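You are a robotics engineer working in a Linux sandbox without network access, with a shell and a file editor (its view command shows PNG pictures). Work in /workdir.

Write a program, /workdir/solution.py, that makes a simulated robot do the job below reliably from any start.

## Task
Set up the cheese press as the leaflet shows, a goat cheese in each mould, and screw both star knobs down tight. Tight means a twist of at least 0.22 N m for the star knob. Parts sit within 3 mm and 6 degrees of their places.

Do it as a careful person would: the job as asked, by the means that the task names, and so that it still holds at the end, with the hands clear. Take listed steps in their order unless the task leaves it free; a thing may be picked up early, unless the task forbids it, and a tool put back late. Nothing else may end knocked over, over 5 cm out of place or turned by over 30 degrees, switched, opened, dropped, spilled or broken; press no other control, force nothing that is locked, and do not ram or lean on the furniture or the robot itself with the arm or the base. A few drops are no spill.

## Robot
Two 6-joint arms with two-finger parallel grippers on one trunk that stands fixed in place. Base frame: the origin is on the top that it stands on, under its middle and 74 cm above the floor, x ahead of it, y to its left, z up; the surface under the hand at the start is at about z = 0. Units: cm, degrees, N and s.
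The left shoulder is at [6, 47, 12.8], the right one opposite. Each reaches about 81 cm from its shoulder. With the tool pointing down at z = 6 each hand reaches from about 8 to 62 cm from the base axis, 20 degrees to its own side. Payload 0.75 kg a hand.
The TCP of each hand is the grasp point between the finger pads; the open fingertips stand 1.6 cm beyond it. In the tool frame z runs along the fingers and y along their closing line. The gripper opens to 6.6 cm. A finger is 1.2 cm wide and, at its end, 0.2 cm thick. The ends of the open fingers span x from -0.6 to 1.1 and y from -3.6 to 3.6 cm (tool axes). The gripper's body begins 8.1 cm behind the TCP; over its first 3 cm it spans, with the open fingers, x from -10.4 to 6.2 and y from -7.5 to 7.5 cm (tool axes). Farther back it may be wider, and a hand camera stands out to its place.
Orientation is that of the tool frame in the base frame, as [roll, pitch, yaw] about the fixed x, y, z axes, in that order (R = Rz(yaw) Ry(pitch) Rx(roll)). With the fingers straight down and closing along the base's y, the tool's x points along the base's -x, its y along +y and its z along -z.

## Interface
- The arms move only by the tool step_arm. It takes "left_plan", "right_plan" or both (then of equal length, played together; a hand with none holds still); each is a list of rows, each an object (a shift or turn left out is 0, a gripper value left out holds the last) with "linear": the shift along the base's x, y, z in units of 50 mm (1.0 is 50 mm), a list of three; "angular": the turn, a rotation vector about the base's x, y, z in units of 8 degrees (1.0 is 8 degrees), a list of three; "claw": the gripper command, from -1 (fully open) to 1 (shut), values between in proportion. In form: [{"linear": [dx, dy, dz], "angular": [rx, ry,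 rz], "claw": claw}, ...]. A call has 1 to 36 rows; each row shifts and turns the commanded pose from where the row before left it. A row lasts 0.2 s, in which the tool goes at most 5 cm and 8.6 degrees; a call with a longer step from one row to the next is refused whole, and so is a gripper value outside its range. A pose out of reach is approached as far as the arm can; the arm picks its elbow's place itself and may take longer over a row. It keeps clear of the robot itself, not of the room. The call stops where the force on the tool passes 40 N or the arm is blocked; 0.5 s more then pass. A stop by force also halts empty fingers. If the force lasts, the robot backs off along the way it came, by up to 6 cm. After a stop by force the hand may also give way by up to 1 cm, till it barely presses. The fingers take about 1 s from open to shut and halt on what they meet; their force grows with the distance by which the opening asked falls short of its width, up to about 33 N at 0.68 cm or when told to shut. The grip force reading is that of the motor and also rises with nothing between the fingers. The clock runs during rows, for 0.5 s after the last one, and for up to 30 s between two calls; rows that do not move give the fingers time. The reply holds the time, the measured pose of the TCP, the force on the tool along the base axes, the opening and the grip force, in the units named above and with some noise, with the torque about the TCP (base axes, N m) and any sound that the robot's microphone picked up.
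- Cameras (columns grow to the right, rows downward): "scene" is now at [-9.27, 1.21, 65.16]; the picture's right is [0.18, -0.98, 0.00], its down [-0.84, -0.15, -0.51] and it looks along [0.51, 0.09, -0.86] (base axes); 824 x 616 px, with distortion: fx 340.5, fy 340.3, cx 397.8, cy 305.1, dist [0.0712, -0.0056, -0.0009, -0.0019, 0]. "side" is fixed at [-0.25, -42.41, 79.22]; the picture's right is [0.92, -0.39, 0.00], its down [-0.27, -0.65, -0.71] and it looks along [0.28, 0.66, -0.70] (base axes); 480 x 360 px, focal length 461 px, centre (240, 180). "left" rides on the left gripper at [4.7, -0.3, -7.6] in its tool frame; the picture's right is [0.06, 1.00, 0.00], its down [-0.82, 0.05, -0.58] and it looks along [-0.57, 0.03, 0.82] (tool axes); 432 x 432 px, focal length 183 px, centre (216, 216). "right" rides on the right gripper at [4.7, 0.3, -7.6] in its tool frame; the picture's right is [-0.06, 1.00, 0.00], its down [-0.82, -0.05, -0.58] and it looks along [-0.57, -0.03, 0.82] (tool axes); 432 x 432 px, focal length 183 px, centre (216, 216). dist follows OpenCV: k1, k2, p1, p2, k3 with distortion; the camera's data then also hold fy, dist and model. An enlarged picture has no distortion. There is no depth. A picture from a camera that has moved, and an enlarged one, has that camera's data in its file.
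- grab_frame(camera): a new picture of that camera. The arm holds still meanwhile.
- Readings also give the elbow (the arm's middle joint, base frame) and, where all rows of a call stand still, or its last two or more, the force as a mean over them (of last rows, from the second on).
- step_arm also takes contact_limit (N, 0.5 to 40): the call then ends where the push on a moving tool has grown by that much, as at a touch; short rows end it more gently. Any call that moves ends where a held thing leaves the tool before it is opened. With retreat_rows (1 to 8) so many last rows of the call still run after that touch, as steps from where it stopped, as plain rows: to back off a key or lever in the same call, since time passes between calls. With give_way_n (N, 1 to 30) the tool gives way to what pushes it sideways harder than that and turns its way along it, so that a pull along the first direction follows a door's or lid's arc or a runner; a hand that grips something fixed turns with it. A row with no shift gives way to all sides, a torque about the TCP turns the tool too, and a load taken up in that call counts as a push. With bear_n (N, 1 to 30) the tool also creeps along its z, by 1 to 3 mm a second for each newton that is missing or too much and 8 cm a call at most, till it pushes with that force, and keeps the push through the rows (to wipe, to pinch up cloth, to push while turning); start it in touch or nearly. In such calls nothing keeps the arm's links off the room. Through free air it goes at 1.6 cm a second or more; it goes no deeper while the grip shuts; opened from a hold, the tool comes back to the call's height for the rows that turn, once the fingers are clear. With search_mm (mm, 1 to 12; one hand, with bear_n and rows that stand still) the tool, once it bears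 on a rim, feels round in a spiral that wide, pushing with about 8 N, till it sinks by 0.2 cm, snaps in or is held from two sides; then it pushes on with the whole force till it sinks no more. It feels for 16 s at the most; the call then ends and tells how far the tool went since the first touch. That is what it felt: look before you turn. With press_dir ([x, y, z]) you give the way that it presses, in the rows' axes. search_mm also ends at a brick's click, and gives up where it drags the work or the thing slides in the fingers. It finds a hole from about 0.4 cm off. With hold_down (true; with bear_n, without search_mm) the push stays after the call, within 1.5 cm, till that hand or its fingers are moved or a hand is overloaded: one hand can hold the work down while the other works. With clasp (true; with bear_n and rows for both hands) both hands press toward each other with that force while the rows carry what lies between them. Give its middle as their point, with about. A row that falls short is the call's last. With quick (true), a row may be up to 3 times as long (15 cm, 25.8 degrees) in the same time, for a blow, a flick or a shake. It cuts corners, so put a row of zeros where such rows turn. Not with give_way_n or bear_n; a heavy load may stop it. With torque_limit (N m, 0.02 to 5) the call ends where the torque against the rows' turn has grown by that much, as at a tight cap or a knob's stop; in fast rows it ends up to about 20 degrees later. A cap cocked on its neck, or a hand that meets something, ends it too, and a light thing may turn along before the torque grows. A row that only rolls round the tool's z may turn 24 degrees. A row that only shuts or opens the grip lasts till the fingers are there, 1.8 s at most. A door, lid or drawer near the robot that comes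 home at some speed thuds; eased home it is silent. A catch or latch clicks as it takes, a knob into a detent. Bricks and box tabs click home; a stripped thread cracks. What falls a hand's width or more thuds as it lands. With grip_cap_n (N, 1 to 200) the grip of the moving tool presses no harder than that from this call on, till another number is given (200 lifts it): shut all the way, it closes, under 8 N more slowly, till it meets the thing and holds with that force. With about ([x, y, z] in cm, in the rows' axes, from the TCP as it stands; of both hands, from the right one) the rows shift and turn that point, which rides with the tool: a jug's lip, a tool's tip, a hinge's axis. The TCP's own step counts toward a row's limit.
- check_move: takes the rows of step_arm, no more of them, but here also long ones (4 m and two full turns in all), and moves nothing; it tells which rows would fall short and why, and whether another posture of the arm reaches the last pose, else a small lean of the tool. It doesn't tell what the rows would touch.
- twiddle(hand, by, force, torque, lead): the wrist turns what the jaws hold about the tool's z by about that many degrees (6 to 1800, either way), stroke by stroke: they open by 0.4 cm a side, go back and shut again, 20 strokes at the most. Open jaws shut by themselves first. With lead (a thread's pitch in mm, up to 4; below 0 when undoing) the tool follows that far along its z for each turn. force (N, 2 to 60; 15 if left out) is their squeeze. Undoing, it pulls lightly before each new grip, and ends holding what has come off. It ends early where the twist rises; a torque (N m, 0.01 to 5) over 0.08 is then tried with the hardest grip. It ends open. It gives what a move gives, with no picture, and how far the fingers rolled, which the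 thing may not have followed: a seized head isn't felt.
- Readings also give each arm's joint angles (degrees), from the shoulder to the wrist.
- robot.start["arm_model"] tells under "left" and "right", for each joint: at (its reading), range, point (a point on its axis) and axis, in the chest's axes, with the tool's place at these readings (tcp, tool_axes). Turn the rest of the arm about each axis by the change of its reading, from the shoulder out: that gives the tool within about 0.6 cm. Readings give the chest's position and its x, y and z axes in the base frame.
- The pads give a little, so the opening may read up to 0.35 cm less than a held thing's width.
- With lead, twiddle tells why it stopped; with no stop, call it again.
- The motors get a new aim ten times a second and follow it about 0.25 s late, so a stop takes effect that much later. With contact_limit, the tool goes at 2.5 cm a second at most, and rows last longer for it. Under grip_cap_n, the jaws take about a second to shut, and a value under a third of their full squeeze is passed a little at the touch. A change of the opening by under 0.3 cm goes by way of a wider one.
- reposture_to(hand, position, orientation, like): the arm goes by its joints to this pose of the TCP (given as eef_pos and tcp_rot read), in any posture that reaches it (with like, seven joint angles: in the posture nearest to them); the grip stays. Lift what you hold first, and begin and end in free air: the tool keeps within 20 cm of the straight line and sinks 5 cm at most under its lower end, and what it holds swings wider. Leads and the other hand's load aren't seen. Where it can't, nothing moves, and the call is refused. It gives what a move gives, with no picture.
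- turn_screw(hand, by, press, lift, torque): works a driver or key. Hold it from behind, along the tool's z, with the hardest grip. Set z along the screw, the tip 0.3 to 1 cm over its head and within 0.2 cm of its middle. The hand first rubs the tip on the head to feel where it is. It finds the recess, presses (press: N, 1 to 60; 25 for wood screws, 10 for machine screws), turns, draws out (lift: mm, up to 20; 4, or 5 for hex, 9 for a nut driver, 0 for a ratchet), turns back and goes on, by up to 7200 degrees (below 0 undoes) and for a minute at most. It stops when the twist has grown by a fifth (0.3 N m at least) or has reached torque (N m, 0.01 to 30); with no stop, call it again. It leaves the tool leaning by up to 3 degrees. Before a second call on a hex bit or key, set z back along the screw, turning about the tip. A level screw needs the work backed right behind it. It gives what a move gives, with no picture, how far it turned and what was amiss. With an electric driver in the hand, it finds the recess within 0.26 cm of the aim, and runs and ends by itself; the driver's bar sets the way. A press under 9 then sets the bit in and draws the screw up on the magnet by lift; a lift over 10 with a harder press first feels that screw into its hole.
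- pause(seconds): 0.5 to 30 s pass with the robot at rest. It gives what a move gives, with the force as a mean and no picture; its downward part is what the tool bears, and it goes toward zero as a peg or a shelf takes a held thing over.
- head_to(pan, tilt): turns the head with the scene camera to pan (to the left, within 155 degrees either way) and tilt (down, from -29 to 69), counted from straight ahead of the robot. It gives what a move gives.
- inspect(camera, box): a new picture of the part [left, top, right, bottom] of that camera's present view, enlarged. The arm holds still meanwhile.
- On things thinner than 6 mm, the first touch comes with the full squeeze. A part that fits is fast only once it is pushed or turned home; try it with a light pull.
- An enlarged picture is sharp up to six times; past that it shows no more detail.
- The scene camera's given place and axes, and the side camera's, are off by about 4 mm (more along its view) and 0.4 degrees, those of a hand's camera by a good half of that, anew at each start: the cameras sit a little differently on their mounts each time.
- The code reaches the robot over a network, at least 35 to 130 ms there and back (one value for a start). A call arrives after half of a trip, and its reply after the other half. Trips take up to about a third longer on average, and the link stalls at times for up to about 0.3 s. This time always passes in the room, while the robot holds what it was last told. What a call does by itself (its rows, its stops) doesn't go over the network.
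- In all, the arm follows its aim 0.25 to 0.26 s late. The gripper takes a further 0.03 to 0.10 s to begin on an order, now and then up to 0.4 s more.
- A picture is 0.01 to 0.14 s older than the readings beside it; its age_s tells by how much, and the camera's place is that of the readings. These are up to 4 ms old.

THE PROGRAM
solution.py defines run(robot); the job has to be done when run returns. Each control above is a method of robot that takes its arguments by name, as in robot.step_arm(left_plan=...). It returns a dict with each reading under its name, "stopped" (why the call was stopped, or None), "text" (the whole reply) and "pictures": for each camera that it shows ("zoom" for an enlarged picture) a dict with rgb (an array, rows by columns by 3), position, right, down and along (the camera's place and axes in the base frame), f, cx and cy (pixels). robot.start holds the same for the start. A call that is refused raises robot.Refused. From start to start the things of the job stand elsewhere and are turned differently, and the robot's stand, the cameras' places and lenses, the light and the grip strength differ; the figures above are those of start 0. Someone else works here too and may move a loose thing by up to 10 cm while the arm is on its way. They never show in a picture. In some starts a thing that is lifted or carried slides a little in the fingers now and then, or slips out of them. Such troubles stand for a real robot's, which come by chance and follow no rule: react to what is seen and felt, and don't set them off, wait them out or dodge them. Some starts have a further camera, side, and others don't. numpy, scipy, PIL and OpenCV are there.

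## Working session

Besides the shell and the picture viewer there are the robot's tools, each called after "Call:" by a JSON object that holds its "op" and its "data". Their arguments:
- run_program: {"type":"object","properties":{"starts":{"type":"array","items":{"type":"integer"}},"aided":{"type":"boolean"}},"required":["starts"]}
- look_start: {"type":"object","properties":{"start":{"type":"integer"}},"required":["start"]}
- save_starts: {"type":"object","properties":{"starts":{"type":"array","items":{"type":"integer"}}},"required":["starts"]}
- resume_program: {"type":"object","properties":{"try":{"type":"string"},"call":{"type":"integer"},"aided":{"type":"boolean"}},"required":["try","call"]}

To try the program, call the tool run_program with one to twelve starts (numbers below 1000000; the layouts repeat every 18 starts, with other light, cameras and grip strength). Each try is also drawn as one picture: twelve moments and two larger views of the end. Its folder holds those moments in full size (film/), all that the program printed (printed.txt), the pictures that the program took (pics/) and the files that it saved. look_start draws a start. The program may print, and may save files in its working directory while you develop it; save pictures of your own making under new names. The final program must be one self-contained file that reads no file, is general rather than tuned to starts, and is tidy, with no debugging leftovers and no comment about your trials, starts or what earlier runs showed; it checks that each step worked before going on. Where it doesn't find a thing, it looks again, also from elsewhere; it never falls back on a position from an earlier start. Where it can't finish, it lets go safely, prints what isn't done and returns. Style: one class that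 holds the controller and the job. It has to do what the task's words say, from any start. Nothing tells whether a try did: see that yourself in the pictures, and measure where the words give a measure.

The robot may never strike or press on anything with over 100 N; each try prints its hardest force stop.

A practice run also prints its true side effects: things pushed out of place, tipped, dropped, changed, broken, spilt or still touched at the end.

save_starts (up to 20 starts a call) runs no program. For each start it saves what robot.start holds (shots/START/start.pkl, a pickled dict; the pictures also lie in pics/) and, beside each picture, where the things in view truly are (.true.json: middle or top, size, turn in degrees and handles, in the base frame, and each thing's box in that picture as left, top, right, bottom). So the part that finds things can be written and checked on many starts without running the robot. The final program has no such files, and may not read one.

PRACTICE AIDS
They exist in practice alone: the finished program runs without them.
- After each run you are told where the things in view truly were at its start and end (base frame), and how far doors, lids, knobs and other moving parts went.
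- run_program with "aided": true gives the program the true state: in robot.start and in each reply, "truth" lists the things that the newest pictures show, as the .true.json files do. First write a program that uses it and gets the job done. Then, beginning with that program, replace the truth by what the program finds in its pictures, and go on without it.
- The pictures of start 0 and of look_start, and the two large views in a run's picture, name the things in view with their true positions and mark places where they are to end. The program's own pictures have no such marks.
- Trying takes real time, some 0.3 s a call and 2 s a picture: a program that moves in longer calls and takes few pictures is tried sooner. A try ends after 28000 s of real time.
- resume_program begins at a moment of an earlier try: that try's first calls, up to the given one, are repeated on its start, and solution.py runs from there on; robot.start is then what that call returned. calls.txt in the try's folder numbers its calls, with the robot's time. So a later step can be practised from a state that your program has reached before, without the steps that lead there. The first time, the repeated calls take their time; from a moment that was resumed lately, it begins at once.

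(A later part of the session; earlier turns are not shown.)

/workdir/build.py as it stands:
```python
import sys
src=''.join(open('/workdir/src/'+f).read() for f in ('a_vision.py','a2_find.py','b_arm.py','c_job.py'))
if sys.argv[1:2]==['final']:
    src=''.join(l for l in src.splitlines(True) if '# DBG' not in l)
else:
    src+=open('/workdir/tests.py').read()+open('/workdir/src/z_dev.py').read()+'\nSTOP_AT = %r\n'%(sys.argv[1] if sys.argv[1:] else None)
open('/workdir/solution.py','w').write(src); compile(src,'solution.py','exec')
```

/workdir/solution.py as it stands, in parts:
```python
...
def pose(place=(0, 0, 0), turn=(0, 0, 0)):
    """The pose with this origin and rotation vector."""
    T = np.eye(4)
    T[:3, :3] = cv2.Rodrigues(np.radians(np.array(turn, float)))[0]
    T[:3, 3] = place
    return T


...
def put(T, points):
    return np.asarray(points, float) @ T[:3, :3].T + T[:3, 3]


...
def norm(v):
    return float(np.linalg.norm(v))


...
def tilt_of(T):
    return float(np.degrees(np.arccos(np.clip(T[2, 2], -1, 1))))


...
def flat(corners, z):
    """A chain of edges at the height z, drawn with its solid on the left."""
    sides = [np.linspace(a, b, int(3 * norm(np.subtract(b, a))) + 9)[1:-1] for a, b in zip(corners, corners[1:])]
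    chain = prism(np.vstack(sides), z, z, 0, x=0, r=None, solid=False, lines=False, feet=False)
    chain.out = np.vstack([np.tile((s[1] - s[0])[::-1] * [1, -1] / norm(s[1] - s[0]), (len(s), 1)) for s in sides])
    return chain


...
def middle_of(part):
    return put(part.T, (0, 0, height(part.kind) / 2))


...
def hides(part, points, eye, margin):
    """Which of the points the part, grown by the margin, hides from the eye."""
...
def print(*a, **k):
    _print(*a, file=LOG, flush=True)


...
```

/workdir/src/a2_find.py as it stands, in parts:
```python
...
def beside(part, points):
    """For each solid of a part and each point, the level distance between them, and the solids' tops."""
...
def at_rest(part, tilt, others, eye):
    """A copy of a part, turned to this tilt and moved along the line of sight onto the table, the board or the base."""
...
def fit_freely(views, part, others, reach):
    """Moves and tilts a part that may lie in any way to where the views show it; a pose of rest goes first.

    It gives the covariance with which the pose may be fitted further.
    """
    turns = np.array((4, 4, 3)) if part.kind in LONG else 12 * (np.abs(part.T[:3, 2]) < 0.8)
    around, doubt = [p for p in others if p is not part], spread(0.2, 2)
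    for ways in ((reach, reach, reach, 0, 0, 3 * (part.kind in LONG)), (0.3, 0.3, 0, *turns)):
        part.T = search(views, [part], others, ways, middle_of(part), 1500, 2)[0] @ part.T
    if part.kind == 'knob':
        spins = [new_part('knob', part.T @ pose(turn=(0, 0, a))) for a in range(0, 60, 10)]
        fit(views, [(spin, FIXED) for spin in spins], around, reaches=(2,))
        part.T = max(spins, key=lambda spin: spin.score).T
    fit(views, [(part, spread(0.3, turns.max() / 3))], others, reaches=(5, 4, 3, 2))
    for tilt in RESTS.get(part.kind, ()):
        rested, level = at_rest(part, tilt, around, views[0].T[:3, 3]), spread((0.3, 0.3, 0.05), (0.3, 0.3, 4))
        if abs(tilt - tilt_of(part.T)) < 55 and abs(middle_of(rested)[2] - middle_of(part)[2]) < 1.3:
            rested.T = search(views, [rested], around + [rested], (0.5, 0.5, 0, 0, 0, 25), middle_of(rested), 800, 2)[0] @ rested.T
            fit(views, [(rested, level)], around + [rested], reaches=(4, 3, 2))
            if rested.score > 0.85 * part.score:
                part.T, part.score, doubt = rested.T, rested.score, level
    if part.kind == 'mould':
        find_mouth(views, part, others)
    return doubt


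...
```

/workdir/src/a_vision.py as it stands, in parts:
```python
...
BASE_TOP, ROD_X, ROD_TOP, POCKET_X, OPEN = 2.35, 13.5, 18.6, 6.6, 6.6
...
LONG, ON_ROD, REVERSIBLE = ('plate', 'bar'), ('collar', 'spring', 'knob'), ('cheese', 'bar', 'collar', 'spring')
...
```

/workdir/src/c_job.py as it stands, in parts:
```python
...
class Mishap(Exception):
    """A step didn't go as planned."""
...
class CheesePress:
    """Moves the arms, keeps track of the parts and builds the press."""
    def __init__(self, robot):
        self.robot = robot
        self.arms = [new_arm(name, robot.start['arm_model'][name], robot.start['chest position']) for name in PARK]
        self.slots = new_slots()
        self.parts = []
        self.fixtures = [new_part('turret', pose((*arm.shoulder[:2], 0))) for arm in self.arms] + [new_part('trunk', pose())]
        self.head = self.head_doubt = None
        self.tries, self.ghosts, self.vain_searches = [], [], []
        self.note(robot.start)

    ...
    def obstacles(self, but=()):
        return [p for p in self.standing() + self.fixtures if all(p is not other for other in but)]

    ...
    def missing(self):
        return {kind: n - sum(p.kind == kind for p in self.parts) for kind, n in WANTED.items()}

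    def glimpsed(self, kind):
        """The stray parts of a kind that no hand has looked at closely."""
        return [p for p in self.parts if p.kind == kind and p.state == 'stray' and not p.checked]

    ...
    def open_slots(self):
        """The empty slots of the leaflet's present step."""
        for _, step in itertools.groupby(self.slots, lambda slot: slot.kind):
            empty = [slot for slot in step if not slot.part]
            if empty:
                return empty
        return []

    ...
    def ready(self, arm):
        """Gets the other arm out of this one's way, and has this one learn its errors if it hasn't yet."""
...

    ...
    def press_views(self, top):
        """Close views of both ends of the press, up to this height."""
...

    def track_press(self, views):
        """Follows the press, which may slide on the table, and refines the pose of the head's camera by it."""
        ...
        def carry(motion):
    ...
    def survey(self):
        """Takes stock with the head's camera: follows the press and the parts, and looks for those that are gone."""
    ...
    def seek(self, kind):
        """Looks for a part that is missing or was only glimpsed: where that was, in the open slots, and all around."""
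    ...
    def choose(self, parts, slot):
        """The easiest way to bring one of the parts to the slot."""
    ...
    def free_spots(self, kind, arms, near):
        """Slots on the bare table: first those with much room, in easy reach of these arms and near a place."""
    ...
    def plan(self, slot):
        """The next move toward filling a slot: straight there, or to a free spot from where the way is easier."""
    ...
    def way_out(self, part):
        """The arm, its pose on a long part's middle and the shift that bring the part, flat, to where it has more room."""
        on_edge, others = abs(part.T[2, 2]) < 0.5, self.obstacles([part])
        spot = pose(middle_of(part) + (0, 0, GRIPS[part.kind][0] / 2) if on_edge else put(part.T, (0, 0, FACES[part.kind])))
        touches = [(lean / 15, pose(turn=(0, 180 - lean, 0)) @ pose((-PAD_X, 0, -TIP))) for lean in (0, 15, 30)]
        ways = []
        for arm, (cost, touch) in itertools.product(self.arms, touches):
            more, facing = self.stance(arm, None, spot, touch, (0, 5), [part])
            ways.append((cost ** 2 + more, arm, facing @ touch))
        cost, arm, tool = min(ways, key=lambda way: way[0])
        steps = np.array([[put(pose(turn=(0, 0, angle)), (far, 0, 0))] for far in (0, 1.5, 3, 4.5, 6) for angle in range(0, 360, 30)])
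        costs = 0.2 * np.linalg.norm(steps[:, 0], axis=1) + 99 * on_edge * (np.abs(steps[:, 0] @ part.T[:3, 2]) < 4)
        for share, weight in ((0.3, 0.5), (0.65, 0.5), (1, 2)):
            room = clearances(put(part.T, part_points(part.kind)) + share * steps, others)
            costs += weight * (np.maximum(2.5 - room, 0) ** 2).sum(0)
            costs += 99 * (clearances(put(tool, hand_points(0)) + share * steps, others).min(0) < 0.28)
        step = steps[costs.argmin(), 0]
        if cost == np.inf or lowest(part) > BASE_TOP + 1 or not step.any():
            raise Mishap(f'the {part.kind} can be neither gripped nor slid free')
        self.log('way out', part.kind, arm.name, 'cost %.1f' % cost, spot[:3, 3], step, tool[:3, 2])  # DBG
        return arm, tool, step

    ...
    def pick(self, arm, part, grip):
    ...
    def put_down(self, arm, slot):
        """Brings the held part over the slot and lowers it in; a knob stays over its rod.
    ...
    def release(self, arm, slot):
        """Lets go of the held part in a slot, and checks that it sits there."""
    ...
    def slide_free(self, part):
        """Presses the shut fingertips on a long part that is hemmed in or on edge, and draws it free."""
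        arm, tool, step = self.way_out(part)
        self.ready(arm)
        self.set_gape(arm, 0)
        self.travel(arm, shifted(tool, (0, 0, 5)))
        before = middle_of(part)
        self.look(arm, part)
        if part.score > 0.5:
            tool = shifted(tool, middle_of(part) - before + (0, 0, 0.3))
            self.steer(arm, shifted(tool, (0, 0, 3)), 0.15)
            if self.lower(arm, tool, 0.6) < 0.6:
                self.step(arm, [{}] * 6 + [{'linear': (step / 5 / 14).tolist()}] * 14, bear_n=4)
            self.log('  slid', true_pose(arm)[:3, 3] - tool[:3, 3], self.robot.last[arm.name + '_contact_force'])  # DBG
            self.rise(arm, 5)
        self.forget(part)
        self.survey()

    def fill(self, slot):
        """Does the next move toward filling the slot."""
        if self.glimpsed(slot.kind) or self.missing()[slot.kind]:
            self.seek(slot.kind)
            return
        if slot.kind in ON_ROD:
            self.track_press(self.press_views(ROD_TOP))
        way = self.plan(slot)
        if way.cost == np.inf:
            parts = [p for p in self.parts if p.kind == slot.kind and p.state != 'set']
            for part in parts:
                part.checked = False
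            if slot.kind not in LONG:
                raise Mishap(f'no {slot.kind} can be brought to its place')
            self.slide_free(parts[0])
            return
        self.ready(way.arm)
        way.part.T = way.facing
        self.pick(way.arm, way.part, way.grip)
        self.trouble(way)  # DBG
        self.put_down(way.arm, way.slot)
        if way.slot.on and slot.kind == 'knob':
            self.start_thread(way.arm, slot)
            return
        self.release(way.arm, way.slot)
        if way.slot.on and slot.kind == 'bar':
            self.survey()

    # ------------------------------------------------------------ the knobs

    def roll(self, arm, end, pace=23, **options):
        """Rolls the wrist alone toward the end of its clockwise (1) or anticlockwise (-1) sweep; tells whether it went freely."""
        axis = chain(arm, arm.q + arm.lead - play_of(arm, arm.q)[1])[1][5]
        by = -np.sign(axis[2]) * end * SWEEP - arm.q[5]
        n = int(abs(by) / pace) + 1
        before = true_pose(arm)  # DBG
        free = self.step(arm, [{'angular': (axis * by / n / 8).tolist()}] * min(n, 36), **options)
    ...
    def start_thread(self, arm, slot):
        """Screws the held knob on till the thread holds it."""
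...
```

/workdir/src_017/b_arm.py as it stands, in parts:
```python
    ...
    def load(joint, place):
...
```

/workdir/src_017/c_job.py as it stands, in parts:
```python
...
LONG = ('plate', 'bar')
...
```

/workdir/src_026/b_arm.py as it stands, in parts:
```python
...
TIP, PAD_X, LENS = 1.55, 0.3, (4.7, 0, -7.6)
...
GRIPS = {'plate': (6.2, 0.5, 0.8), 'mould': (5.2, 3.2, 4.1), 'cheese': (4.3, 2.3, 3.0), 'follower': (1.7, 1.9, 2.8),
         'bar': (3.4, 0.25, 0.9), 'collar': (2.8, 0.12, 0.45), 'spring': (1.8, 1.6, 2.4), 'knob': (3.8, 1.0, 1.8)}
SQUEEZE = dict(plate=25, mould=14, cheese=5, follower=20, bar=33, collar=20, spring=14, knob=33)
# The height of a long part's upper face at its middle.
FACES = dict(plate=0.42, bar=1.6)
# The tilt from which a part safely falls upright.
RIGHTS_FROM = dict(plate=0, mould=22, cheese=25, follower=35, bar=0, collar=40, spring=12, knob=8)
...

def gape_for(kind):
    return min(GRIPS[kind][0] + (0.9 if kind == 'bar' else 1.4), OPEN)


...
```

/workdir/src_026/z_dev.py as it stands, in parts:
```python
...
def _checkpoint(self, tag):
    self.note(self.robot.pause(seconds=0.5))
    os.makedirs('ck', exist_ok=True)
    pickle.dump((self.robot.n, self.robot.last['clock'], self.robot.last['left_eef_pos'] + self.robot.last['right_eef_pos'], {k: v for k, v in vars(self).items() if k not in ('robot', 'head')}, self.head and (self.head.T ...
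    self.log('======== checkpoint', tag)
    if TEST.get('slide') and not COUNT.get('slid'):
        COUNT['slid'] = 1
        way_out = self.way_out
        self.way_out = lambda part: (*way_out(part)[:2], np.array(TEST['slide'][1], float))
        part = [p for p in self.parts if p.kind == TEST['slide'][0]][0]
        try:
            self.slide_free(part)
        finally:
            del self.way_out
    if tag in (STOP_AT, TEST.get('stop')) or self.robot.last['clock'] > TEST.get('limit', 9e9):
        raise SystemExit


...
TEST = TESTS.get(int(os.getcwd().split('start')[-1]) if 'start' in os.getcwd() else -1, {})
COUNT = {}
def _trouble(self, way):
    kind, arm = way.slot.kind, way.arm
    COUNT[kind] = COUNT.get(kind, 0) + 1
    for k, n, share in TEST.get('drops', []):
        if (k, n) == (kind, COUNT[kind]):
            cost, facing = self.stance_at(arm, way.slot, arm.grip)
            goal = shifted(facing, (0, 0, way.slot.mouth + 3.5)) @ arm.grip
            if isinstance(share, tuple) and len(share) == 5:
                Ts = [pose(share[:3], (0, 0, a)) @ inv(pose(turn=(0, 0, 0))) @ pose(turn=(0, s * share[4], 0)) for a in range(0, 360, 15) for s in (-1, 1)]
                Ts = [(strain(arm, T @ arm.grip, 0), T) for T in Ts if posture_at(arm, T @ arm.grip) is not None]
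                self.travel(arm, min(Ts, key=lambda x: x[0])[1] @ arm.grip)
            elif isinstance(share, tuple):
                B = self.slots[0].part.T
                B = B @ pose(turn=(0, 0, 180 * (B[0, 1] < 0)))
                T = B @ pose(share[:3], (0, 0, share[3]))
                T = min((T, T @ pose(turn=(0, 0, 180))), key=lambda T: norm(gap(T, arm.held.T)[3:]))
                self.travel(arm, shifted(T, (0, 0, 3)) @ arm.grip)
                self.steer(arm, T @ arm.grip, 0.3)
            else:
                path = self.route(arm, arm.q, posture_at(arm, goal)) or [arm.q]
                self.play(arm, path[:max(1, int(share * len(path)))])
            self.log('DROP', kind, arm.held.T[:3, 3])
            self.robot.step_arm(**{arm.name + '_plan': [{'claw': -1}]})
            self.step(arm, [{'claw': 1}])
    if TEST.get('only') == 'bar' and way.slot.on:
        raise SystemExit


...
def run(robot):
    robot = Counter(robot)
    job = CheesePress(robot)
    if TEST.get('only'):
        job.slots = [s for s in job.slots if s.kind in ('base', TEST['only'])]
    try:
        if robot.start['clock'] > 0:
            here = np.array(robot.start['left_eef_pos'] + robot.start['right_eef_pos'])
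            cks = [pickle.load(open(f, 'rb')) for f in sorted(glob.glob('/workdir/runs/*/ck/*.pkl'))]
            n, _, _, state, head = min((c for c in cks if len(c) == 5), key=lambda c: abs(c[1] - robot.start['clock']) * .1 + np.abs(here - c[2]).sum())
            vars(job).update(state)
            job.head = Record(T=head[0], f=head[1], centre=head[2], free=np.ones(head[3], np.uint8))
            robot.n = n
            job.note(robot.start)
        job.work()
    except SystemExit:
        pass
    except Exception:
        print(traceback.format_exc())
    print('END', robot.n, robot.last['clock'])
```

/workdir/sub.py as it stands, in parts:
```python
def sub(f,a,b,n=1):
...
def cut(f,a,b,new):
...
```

View /workdir/pics/a.png

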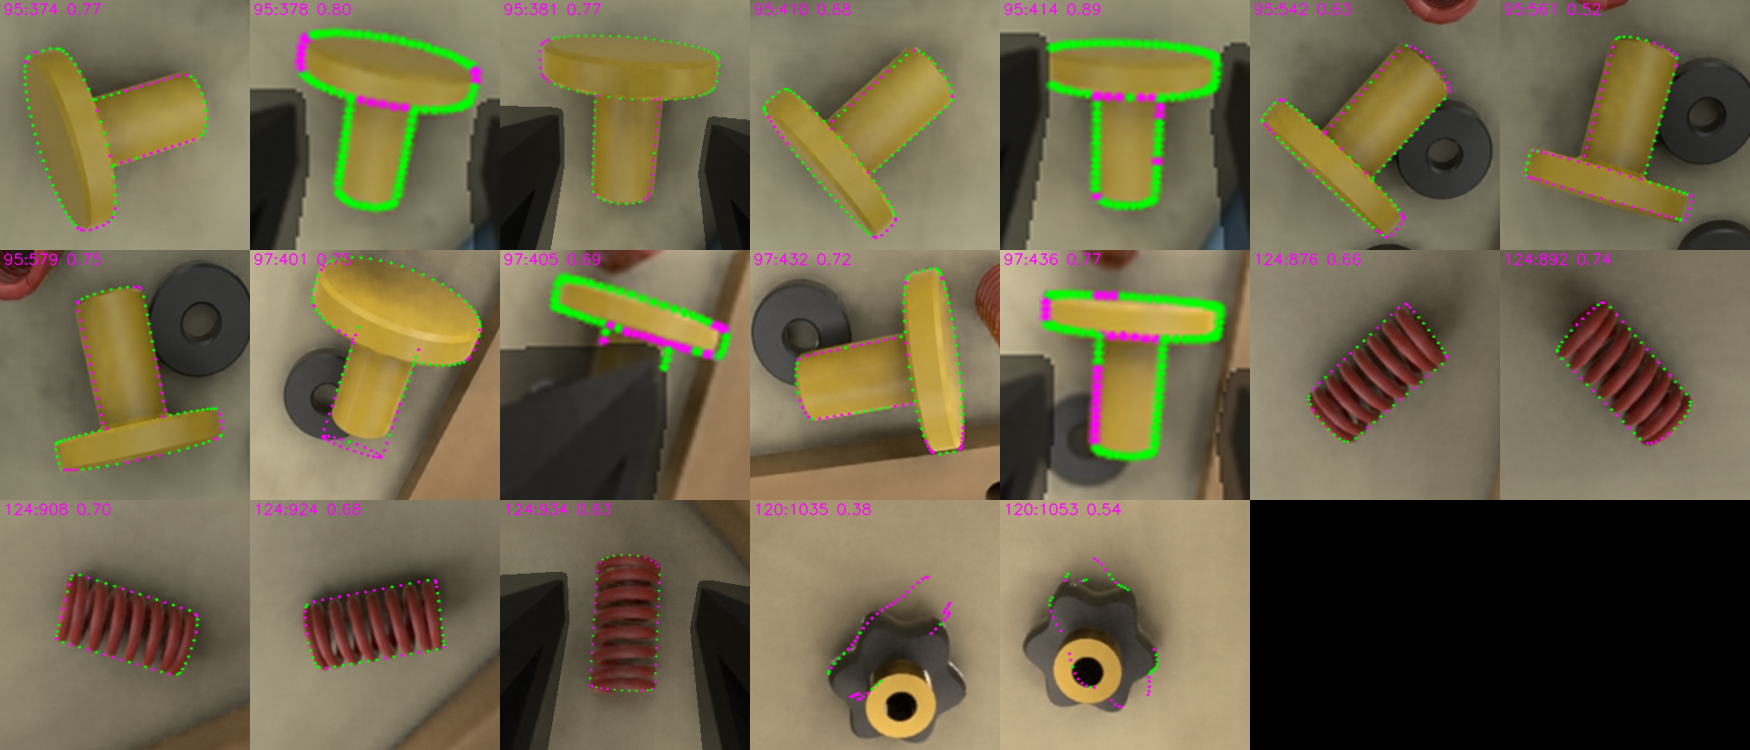

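```bash
cd /workdir && cat > e65.py <<'E'
from sub import sub, cut
sub('a2_find.py', """        if abs(tilt - tilt_of(part.T)) < 55 and abs(middle_of(rested)[2] - middle_of(part)[2]) < 1.3:
""", """        sunk = middle_of(rested)[2] - middle_of(part)[2]
        if abs(tilt - tilt_of(part.T)) < 55 and abs(sunk) < 1.3:
""")
sub('a2_find.py', "if rested.score > 0.85 * part.score:", "if rested.score > (0.65 if sunk > 0.1 else 0.85) * part.score:")
sub('c_job.py', '''        """The arm, its pose on a long part's middle and the shift that bring the part, flat, to where it has more room."""
        on_edge, others = abs(part.T[2, 2]) < 0.5, self.obstacles([part])
        spot = pose(middle_of(part) + (0, 0, GRIPS[part.kind][0] / 2) if on_edge else put(part.T, (0, 0, FACES[part.kind])))
''', '''        """The arm, its pose on a part's back and the shift that bring the part to where it has more room, a long one flat."""
        on_edge, others = part.kind in LONG and abs(part.T[2, 2]) < 0.5, self.obstacles([part])
        spot = pose(back_of(part))
''')
sub('b_arm.py', '''# The height of a long part's upper face at its middle.
FACES = dict(plate=0.42, bar=1.6)
''', '')
sub('b_arm.py', '''def gape_for(''', '''def back_of(part):
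    """Where a fingertip that comes down over a part's middle meets it."""
    if part.kind == 'plate':
        return put(part.T, (0, 0, 0.42))
    column = middle_of(part) + np.outer(np.arange(0, 4, 0.05), (0, 0, 1))
    return column[hides(part, column[:-1], column[0] + (0, 0, 50), 0).sum()]


def gape_for(''')
E
python3 e65.py && python3 build.py && cat dbg.py && cat > t49.py <<'E'
from bench import *
import solution as S
def job_at(run,n):
    c=pickle.load(open(f'runs/{run}/ck/{n:04d}.pkl','rb'))
    j=S.CheesePress.__new__(S.CheesePress); vars(j).update(c[3]); j.log=lambda *a:print('   ',*a); return j
if __name__=='__main__':
  j=job_at('026_start95',543); slot=j.open_slots()[0]
  p=[p for p in j.parts if p.state=='stray'][0]; p.T=at_rest(p,113,[],np.array([39,8,30.])).T; print(middle_of(p))
  t=time.time(); print(j.plan(slot).cost,time.time()-t)
  try: print(j.way_out(p)[2])
  except Exception as e: print(e)
  allp=j.parts
  for q in sorted(allp,key=lambda q:norm(middle_of(q)-middle_of(p)))[1:6]:
    j.parts=allp; spot=next(j.free_spots(q.kind,j.arms,q.T[:3,3])); c=j.choose([q],spot).cost
    j.parts=[r for r in allp if r is not q]; print(q.kind,middle_of(q),'move',c,'then',j.plan(slot).cost)
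  j=job_at('026_start118',818); slot=j.open_slots()[0]
  p=[p for p in j.parts if p.state=='stray'][0]; print(middle_of(p),back_of(p),j.plan(slot).cost)
  try: print(j.way_out(p)[2])
  except Exception as e: print(e)
E
OMP_NUM_THREADS=1 python3 t49.py
```

```text
import sys; sys.path.insert(0,'/workdir/src')
import numpy as np, cv2
exec(open("/workdir/src/a_vision.py").read()); exec(open("/workdir/src/a2_find.py").read()); exec(open("/workdir/src/b_arm.py").read())
np.set_printoptions(precision=2,suppress=True,linewidth=170)
NAMES={'press base':'base','drain plate':'plate','cheese mould':'mould','goat cheese':'cheese','follower':'follower','press bar':'bar','spring collar':'collar','spring':'spring','star knob':'knob'}
def truth_parts(things):
    return [new_part(NAMES[t['name']],pose((t['centre'][0],t['centre'][1],t['foot_top_z'][0]),(0,0,t['yaw']))) for t in things]
def overlay(view,parts,others=None,k=1,gamma=0.8):
    im=np.clip((view.rgb/255)**gamma*255,0,255).astype(np.uint8)
    im[view.free==0]//=2
    if k!=1: im=cv2.resize(im,None,fx=k,fy=k,interpolation=cv2.INTER_CUBIC)
    for p in parts:
        l=outline(view,p,parts if others is None else others)
        if not len(l.P): continue
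        off,cl=nearest_edges(view,p.kind,l,2)
        for (u,v),o,c in zip((l.uv+.5)*k-.5,off,cl):
            cv2.circle(im,(int(u*16),int(v*16)),12,(0,255,0) if c>0 and abs(o)<.9 else (255,0,255),-1,cv2.LINE_AA,4)
    return im
[39.49  8.62  1.56]
inf 19.484244346618652
    way out follower left cost 0.2 [39.49  8.62  2.46] [-3.9  -2.25  0.  ] [ 0. -0. -1.]
[-3.9  -2.25  0.  ]
    plan follower stray left cost 12.1 [38.55  7.04] yaw -121 [ 0.98  0.   -0.21] [  8.5 -12.5]
spring [39.93 12.39  1.75] move 1.361908274577818 then 12.143877093143486
collar [41.26  3.02  0.38] move 4.249024653975062 then inf
knob [34.98 13.59  1.2 ] move 0.4520166317057451 then inf
spring [44.1  17.86  1.75] move 0.44447185095428376 then inf
collar [40.94 -3.76  0.38] move 0.7634539348377107 then inf
[19.68 -9.67  3.01] [19.68 -9.67  3.41] inf
the collar can be neither gripped nor slid free
```

```bash
cd /workdir && cat > e66.py <<'E'
from sub import sub, cut
sub('c_job.py', '''        touches = [(lean / 15, pose(turn=(0, 180 - lean, 0)) @ pose((-PAD_X, 0, -TIP))) for lean in (0, 15, 30)]
''', '''        touches = [(lean / 15 + 3 * off, pose((-off, 0, 0), (0, 180 - lean, 0)) @ pose((-PAD_X, 0, -TIP)))
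                   for lean in (0, 15, 30, 42) for off in (0, 0.8)[:1 + (part.kind == 'collar')]]
''')
sub('c_job.py', '''"""Presses the shut fingertips on a long part that is hemmed in or on edge, and draws it free."""''', '''"""Presses the shut fingertips on a part that is hemmed in or on edge, and draws it free."""''')
cut('c_job.py', "    def fill(self, slot):", "    # ------------------------------------------------------------ the knobs", '''    def carry(self, way):
        """Takes a part to a slot or a free spot; a knob is started on its thread."""
        self.ready(way.arm)
        way.part.T = way.facing
        self.pick(way.arm, way.part, way.grip)
        self.trouble(way)  # DBG
        self.put_down(way.arm, way.slot)
        if way.slot.on and way.slot.kind == 'knob':
            self.start_thread(way.arm, way.slot)
        else:
            self.release(way.arm, way.slot)

    def make_room(self, kind):
        """Helps with a part that no hand can take: by a second look, by clearing a neighbour away or by drawing it free."""
        part = min((p for p in self.parts if p.kind == kind and p.state != 'set'), key=lambda p: p.state != 'stray')
        part.checked = False
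        self.dead_ends += 1
        if kind not in LONG:
            if self.dead_ends % 2:
                raise Mishap(f'no {kind} can be brought to its place')
            near = {beside(part, p.T[:3, 3])[0].min(): p for p in self.parts if p.state == 'loose' and p.kind in GRIPS}
            for other in (near[far] for far in sorted(near) if far < 5.5 and near[far] is not part):
                for spot in itertools.islice(self.free_spots(other.kind, self.arms, other.T[:3, 3]), 3):
                    way = self.choose([other], spot)
                    if way.cost < 8:
                        self.log('clear', other.kind, other.T[:2, 3], spot.T[:2, 3])  # DBG
                        self.carry(way)
                        self.dead_ends = 1
                        return
        self.slide_free(part)

    def fill(self, slot):
        """Does the next move toward filling the slot."""
        if self.glimpsed(slot.kind) or self.missing()[slot.kind]:
            self.seek(slot.kind)
            return
        if slot.kind in ON_ROD:
            self.track_press(self.press_views(ROD_TOP))
        way = self.plan(slot)
        if way.cost == np.inf:
            self.make_room(slot.kind)
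            return
        self.carry(way)
        if way.slot.on and slot.kind == 'bar':
            self.survey()

''')
sub('c_job.py', "self.tries, self.ghosts, self.vain_searches = [], [], []", "self.tries, self.ghosts, self.vain_searches, self.dead_ends = [], [], [], 0")
E
python3 e66.py && python3 build.py && sed -i 's/^if __name__.*/if __name__=="__main__":/' t49.py && python3 - <<'E'
import os
os.environ['OMP_NUM_THREADS']='1'
from t49 import *
j=job_at('026_start118',818); slot=j.open_slots()[0]
p=[p for p in j.parts if p.state=='stray'][0]; print(middle_of(p),back_of(p))
try: print(j.way_out(p))
except Exception as e: print(e)
E
```

```text
[19.68 -9.67  3.01] [19.68 -9.67  3.41]
    way out collar right cost 14.5 [19.68 -9.67  3.41] [6. 0. 0.] [-0.58  0.33 -0.74]
(namespace(name='right', axes=array([[ 0.  ,  0.  ,  1.  ],
       [-0.82,  0.57,  0.  ],
       [-0.82,  0.57,  0.  ],
       [ 0.55,  0.79,  0.26],
       [-0.82,  0.57,  0.  ],
       [-0.01, -0.01, -1.  ]]), points=array([[  6.  , -47.  ,  -4.8 ],
       [  6.  , -47.  ,   0.  ],
       [ 18.58, -28.82,  21.14],
       [ 29.56, -12.94,  26.35],
       [ 35.06,  -5.  ,  28.95],
       [ 34.95,  -5.15,  18.48]]), chest=array([[ 1.  ,  0.  ,  0.  , -0.  ],
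       [ 0.  ,  1.  ,  0.  ,  0.02],
       [ 0.  ,  0.  ,  1.  , 12.8 ],
       [ 0.  ,  0.  ,  0.  ,  1.  ]]), tool=array([[-1.  , -0.  , -0.01, 34.86],
       [-0.  ,  1.  , -0.01, -5.29],
       [ 0.01, -0.01, -1.  ,  8.98],
       [ 0.  ,  0.  ,  0.  ,  1.  ]]), at=array([ 55.32,  35.05,  39.86,   0.01, 106.09,  55.03]), limits=array([[-172.,  172.],
       [-101.,   67.],
       [  26.,  175.],
       [-172.,  172.],
       [  18.,  123.],
       [-172.,  172.]]), shoulder=array([  6.  , -46.98,  12.8 ]), wrist=array([ -0.02,   0.01, -19.97]), errors=array([ 0.08, -0.56,  0.97, -0.41,  0.15, -3.16,  0.02, -0.23,  0.22, -0.67, -0.2 , -0.09,  0.04,  0.  , -0.02, -0.  , -0.03,  0.04,  0.22, -0.16]), doubt=array([[ 0.06, -0.  ,  0.02, -0.  , -0.02,  0.05,  0.  ,  0.  , -0.01,  0.04, -0.02,  0.01,  0.  , -0.  ,  0.  ,  0.  , -0.  , -0.  ,  0.  , -0.01],
       [-0.  ,  0.39, -0.24, -0.02,  0.01, -0.  , -0.07,  0.05,  0.01, -0.04, -0.07,  0.04,  0.07, -0.01,  0.  , -0.01,  0.  ,  0.02, -0.01, -0.  ],
       [ 0.02, -0.24,  0.55,  0.05, -0.01,  0.  ,  0.04, -0.41,  0.01,  0.06,  0.05, -0.03, -0.02, -0.04, -0.  ,  0.  , -0.  , -0.01,  0.  , -0.  ],
       [-0.  , -0.02,  0.05,  0.04,  0.01, -0.01,  0.  , -0.05, -0.01,  0.01,  0.  , -0.  , -0.01, -0.02,  0.  , -0.  ,  0.  , -0.  , -0.02,  0.  ],
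       [-0.02,  0.01, -0.01,  0.01,  0.07, -0.02, -0.  , -0.07,  0.  , -0.01, -0.  , -0.03, -0.01, -0.  ,  0.  , -0.  , -0.  ,  0.01, -0.01,  0.  ],
       [ 0.05, -0.  ,  0.  , -0.01, -0.02,  0.07,  0.  ,  0.01, -0.  ,  0.03, -0.01,  0.01,  0.  , -0.  , -0.  ,  0.  , -0.  , -0.  ,  0.  ,  0.02],
       [ 0.  , -0.07,  0.04,  0.  , -0.  ,  0.  ,  0.03, -0.01, -0.01,  0.01,  0.01, -0.  , -0.  , -0.  , -0.  ,  0.  , -0.  , -0.  ,  0.  ,  0.  ],
       [ 0.  ,  0.05, -0.41, -0.05, -0.07,  0.01, -0.01,  0.47, -0.03, -0.02, -0.  ,  0.04,  0.02,  0.03,  0.  ,  0.01,  0.01,  0.01,  0.  ,  0.  ],
       [-0.01,  0.01,  0.01, -0.01,  0.  , -0.  , -0.01, -0.03,  0.36, -0.01,  0.  , -0.01,  0.  ,  0.  , -0.  , -0.  ,  0.  , -0.  ,  0.  ,  0.  ],
       [ 0.04, -0.04,  0.06,  0.01, -0.01,  0.03,  0.01, -0.02, -0.01,  0.04,  0.  , -0.  , -0.  , -0.01, -0.  ,  0.  ,  0.  ,  0.  , -0.  , -0.  ],
       [-0.02, -0.07,  0.05,  0.  , -0.  , -0.01,  0.01, -0.  ,  0.  ,  0.  ,  0.03, -0.01,  0.  , -0.  , -0.  , -0.  ,  0.  ,  0.  ,  0.  ,  0.  ],
       [ 0.01,  0.04, -0.03, -0.  , -0.03,  0.01, -0.  ,  0.04, -0.01, -0.  , -0.01,  0.03,  0.  ,  0.  ,  0.  ,  0.  , -0.  ,  0.01, -0.  , -0.  ],
       [ 0.  ,  0.07, -0.02, -0.01, -0.01,  0.  , -0.  ,  0.02,  0.  , -0.  ,  0.  ,  0.  ,  0.06, -0.02, -0.  ,  0.  , -0.  , -0.  ,  0.  , -0.  ],
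       [-0.  , -0.01, -0.04, -0.02, -0.  , -0.  , -0.  ,  0.03,  0.  , -0.01, -0.  ,  0.  , -0.02,  0.03, -0.  , -0.  , -0.  , -0.  , -0.01, -0.  ],
       [ 0.  ,  0.  , -0.  ,  0.  ,  0.  , -0.  , -0.  ,  0.  , -0.  , -0.  , -0.  ,  0.  , -0.  , -0.  ,  0.01, -0.  ,  0.  ,  0.  , -0.  , -0.  ],
       [ 0.  , -0.01,  0.  , -0.  , -0.  ,  0.  ,  0.  ,  0.01, -0.  ,  0.  , -0.  ,  0.  ,  0.  , -0.  , -0.  ,  0.01,  0.  ,  0.  , -0.  ,  0.  ],
       [-0.  ,  0.  , -0.  ,  0.  , -0.  , -0.  , -0.  ,  0.01,  0.  ,  0.  ,  0.  , -0.  , -0.  , -0.  ,  0.  ,  0.  ,  0.01,  0.  , -0.  ,  0.  ],
       [-0.  ,  0.02, -0.01, -0.  ,  0.01, -0.  , -0.  ,  0.01, -0.  ,  0.  ,  0.  ,  0.01, -0.  , -0.  ,  0.  ,  0.  ,  0.  ,  0.03, -0.  , -0.  ],
       [ 0.  , -0.01,  0.  , -0.02, -0.01,  0.  ,  0.  ,  0.  ,  0.  , -0.  ,  0.  , -0.  ,  0.  , -0.01, -0.  , -0.  , -0.  , -0.  ,  0.03, -0.  ],
       [-0.01, -0.  , -0.  ,  0.  ,  0.  ,  0.02,  0.  ,  0.  ,  0.  , -0.  ,  0.  , -0.  , -0.  , -0.  , -0.  ,  0.  ,  0.  , -0.  , -0.  ,  0.03]]), seen=array([[ 0.94, -0.34, -0.  , 19.62],
       [-0.34, -0.94,  0.01, -9.52],
       [-0.  , -0.01, -1.  , 15.64],
       [ 0.  ,  0.  ,  0.  ,  1.  ]]), lead=array([ 0.09,  0.69,  0.4 , -0.02, -0.15,  0.07]), mount=array([[-0.06, -0.82, -0.57,  4.89],
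       [ 1.  , -0.05, -0.04,  0.11],
       [ 0.  , -0.57,  0.82, -7.88],
       [ 0.  ,  0.  ,  0.  ,  1.  ]]), calibrated=True, shut=False, held=None, grip=array([[-1.  ,  0.  , -0.04,  0.46],
       [ 0.  ,  1.  , -0.  ,  0.02],
       [ 0.04, -0.  , -1.  ,  1.74],
       [ 0.  ,  0.  ,  0.  ,  1.  ]]), q=array([ 69.15,   9.78,  91.21,   0.33,  78.29, -87.75]), opening=6.57), array([[  0.64,  -0.5 ,  -0.58,  20.38],
       [ -0.37,  -0.87,   0.33, -10.08],
       [ -0.67,   0.  ,  -0.74,   4.76],
       [  0.  ,   0.  ,   0.  ,   1.  ]]), array([6., 0., 0.]))
```

```bash
cd /workdir && cat > e67.py <<'E'
from sub import sub, cut
sub('c_job.py', "        self.ghosts, self.vain_searches = [], []\n", "        self.ghosts, self.vain_searches, self.dead_ends = [], [], 0\n")
sub('c_job.py', "* 14, bear_n=4)", "* 14, bear_n=4, press_dir=[0, 0, -1])")
sub('z_dev.py', """    if TEST.get('only') == 'bar' and way.slot.on:
        raise SystemExit
""", "")
sub('z_dev.py', """    try:
        if robot.start['clock'] > 0:""", """    if TEST.get('only') == 'follower':
        for k, s in zip((1, 0, -1), job.slots[1:]):
            s.on, s.T, s.mouth = job.slots[0], pose((k * 6.6, 0, BASE_TOP)), 0.7
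    if TEST.get('only') == 'bar':
        def release(arm, slot):
            if slot.on:
                raise SystemExit
            CheesePress.release(job, arm, slot)
        job.release = release
    if TEST.get('block'):
        def plan(slot):
            if any(p.kind == TEST['block'] and p.state == 'stray' for p in job.parts) and not COUNT.get('freed'):
                return Record(cost=np.inf)
            return CheesePress.plan(job, slot)

        def slide_free(part):
            COUNT['freed'] = 1
            CheesePress.slide_free(job, part)
        job.plan, job.slide_free = plan, slide_free
    try:
        if robot.start['clock'] > 0:""")
sub('z_dev.py', "if k not in ('robot', 'head')}", "if k not in ('robot', 'head') and not callable(v)}")
E
python3 e67.py && cat > tests.py <<'E'
TESTS={125:dict(only='follower',drops=[('follower',1,(41,9,8,0,80))],limit=420,stop='tighten'),
126:dict(only='follower',drops=[('follower',1,(39,10,8,0,80))],limit=420,stop='tighten',block='follower'),
127:dict(only='follower',drops=[('follower',1,(40,0,8,0,80))],limit=420,stop='tighten'),
128:dict(only='knob',drops=[('knob',1,(31,20,14,0,125)),('knob',3,0.55)],limit=420,stop='tighten'),
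129:dict(only='knob',drops=[('knob',1,(28,-6,14,0,0)),('knob',2,(28,-8,16,0,120)),('knob',3,0.55)],limit=420,stop='tighten'),
130:dict(only='knob',drops=[('knob',1,(10,24,14,0,115)),('knob',3,0.55)],limit=420,stop='tighten'),
131:dict(only='knob',drops=[('knob',1,(29,14,16,0,118)),('knob',3,0.5)],limit=420,stop='tighten'),
132:dict(only='spring',drops=[('spring',1,(41,7,6,0,70))],limit=420,stop='tighten',block='spring'),
133:dict(only='collar',drops=[('collar',1,(13.2,3,3,0))],limit=300,stop='tighten',block='collar'),
134:dict(only='bar',limit=400),136:dict(only='bar',limit=400),142:dict(only='bar',limit=400),
118:dict(limit=1010,stop='knob'),120:dict(limit=1500,stop='tighten')}
E
python3 build.py && (OMP_NUM_THREADS=1 timeout 500 python3 mock.py 5 12 > m5.txt 2>&1 & OMP_NUM_THREADS=1 timeout 500 python3 mock.py 3 9 20 flip > m3.txt 2>&1; wait); tail -n 3 m5.txt; tail -n 8 m3.txt;  grep -h "MISHAP\|Error\|END\|Not done" mock/5/log.txt mock/3/log.txt
```

```text
  mock: pick 21 knob [-0.11 -0.    1.11]
  mock: pick 22 knob [-0.12 -0.    1.13]
done 1122.4000000000694 136.13150238990784
  mock: set cheese [ 0.03 -0.09  2.81] 0.3
  mock: pick 7 cheese [0.16 0.01 1.31]
  mock: set cheese [ 0.02 -0.1   2.92] 0.4
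  mock: pick 8 follower [0.17 0.01 1.1 ]
  mock: set follower [-0.02 -0.06  0.04] 0.7
  mock: pick 9 follower [ 0.15 -0.    1.1 ]
  mock: table follower [41.74 36.66  4.18] 0.18 180.0
done 343.39999999999554 112.43072390556335
 446  423 MISHAP the collar has slipped out of the fingers
END 1083 1122.4000000000694
 315  295 MISHAP the follower has slipped out of the fingers
 335  315 MISHAP no follower can be brought to its place
TypeError: Mock.step_arm() got an unexpected keyword argument 'bear_n'
END 359 343.39999999999554
```

```bash
cd /workdir; ls; cat tests.py; wc -l src/*.py solution.py
```

```text
bench.py
build.py
crop.py
dbg.py
e1.py
e2.py
e3.py
e4.py
e60.py
e61.py
e62.py
e63.py
e64.py
e65.py
e66.py
e67.py
ed1.py
ed2.py
ed3.py
exp1.py
exp2.py
kin.py
ld.py
log.txt
m0.txt
m16.txt
m3.txt
m5.txt
meas.pkl
meas.py
mock
mock.py
mon.txt
mont.py
ov.py
ovs.py
p_fric.py
p_fric2.py
pics
pnp.pkl
pnp.py
pr.sh
rp.py
runb.sh
runs
shots
solution.py
src
src_017
src_018
src_020
src_021
src_022
src_024
src_026
start0
sub.py
t1.py
t10.py
t11.py
t12.pkl
t12.py
t13.py
t14.pkl
t14.py
t15.py
t16.py
t17.py
t18.py
t19.py
t2.py
t20.py
t21.py
t22.py
t23.py
t24.py
t25.py
t26.py
t27.py
t28.py
t29.py
t3.pkl
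t3.py
t30.py
t31.py
t32.py
t33.py
t34.py
t35.py
t36.py
t36.txt
t37.py
t38.py
t39.py
t4.py
t40.py
t41.py
t42.py
t43.py
t44.py
t45.py
t46.py
t47.py
t48.py
t49.py
t5.py
t6.py
t7.py
t8.pkl
t8.py
t9.py
tests.py
vis0.py
TESTS={125:dict(only='follower',drops=[('follower',1,(41,9,8,0,80))],limit=420,stop='tighten'),
126:dict(only='follower',drops=[('follower',1,(39,10,8,0,80))],limit=420,stop='tighten',block='follower'),
127:dict(only='follower',drops=[('follower',1,(40,0,8,0,80))],limit=420,stop='tighten'),
128:dict(only='knob',drops=[('knob',1,(31,20,14,0,125)),('knob',3,0.55)],limit=420,stop='tighten'),
129:dict(only='knob',drops=[('knob',1,(28,-6,14,0,0)),('knob',2,(28,-8,16,0,120)),('knob',3,0.55)],limit=420,stop='tighten'),
130:dict(only='knob',drops=[('knob',1,(10,24,14,0,115)),('knob',3,0.55)],limit=420,stop='tighten'),
131:dict(only='knob',drops=[('knob',1,(29,14,16,0,118)),('knob',3,0.5)],limit=420,stop='tighten'),
132:dict(only='spring',drops=[('spring',1,(41,7,6,0,70))],limit=420,stop='tighten',block='spring'),
133:dict(only='collar',drops=[('collar',1,(13.2,3,3,0))],limit=300,stop='tighten',block='collar'),
134:dict(only='bar',limit=400),136:dict(only='bar',limit=400),142:dict(only='bar',limit=400),
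118:dict(limit=1010,stop='knob'),120:dict(limit=1500,stop='tighten')}
   342 src/a2_find.py
   429 src/a_vision.py
   268 src/b_arm.py
  1061 src/c_job.py
   161 src/z_dev.py
  2274 solution.py
  4535 total
```

```bash
cd /workdir; python3 build.py; python3 -c "import ast;ast.parse(open('solution.py').read())"; grep -n "^TESTS" -A3 solution.py | head
```

```text
2101:TESTS={125:dict(only='follower',drops=[('follower',1,(41,9,8,0,80))],limit=420,stop='tighten'),
2102-126:dict(only='follower',drops=[('follower',1,(39,10,8,0,80))],limit=420,stop='tighten',block='follower'),
2103-127:dict(only='follower',drops=[('follower',1,(40,0,8,0,80))],limit=420,stop='tighten'),
2104-128:dict(only='knob',drops=[('knob',1,(31,20,14,0,125)),('knob',3,0.55)],limit=420,stop='tighten'),
```

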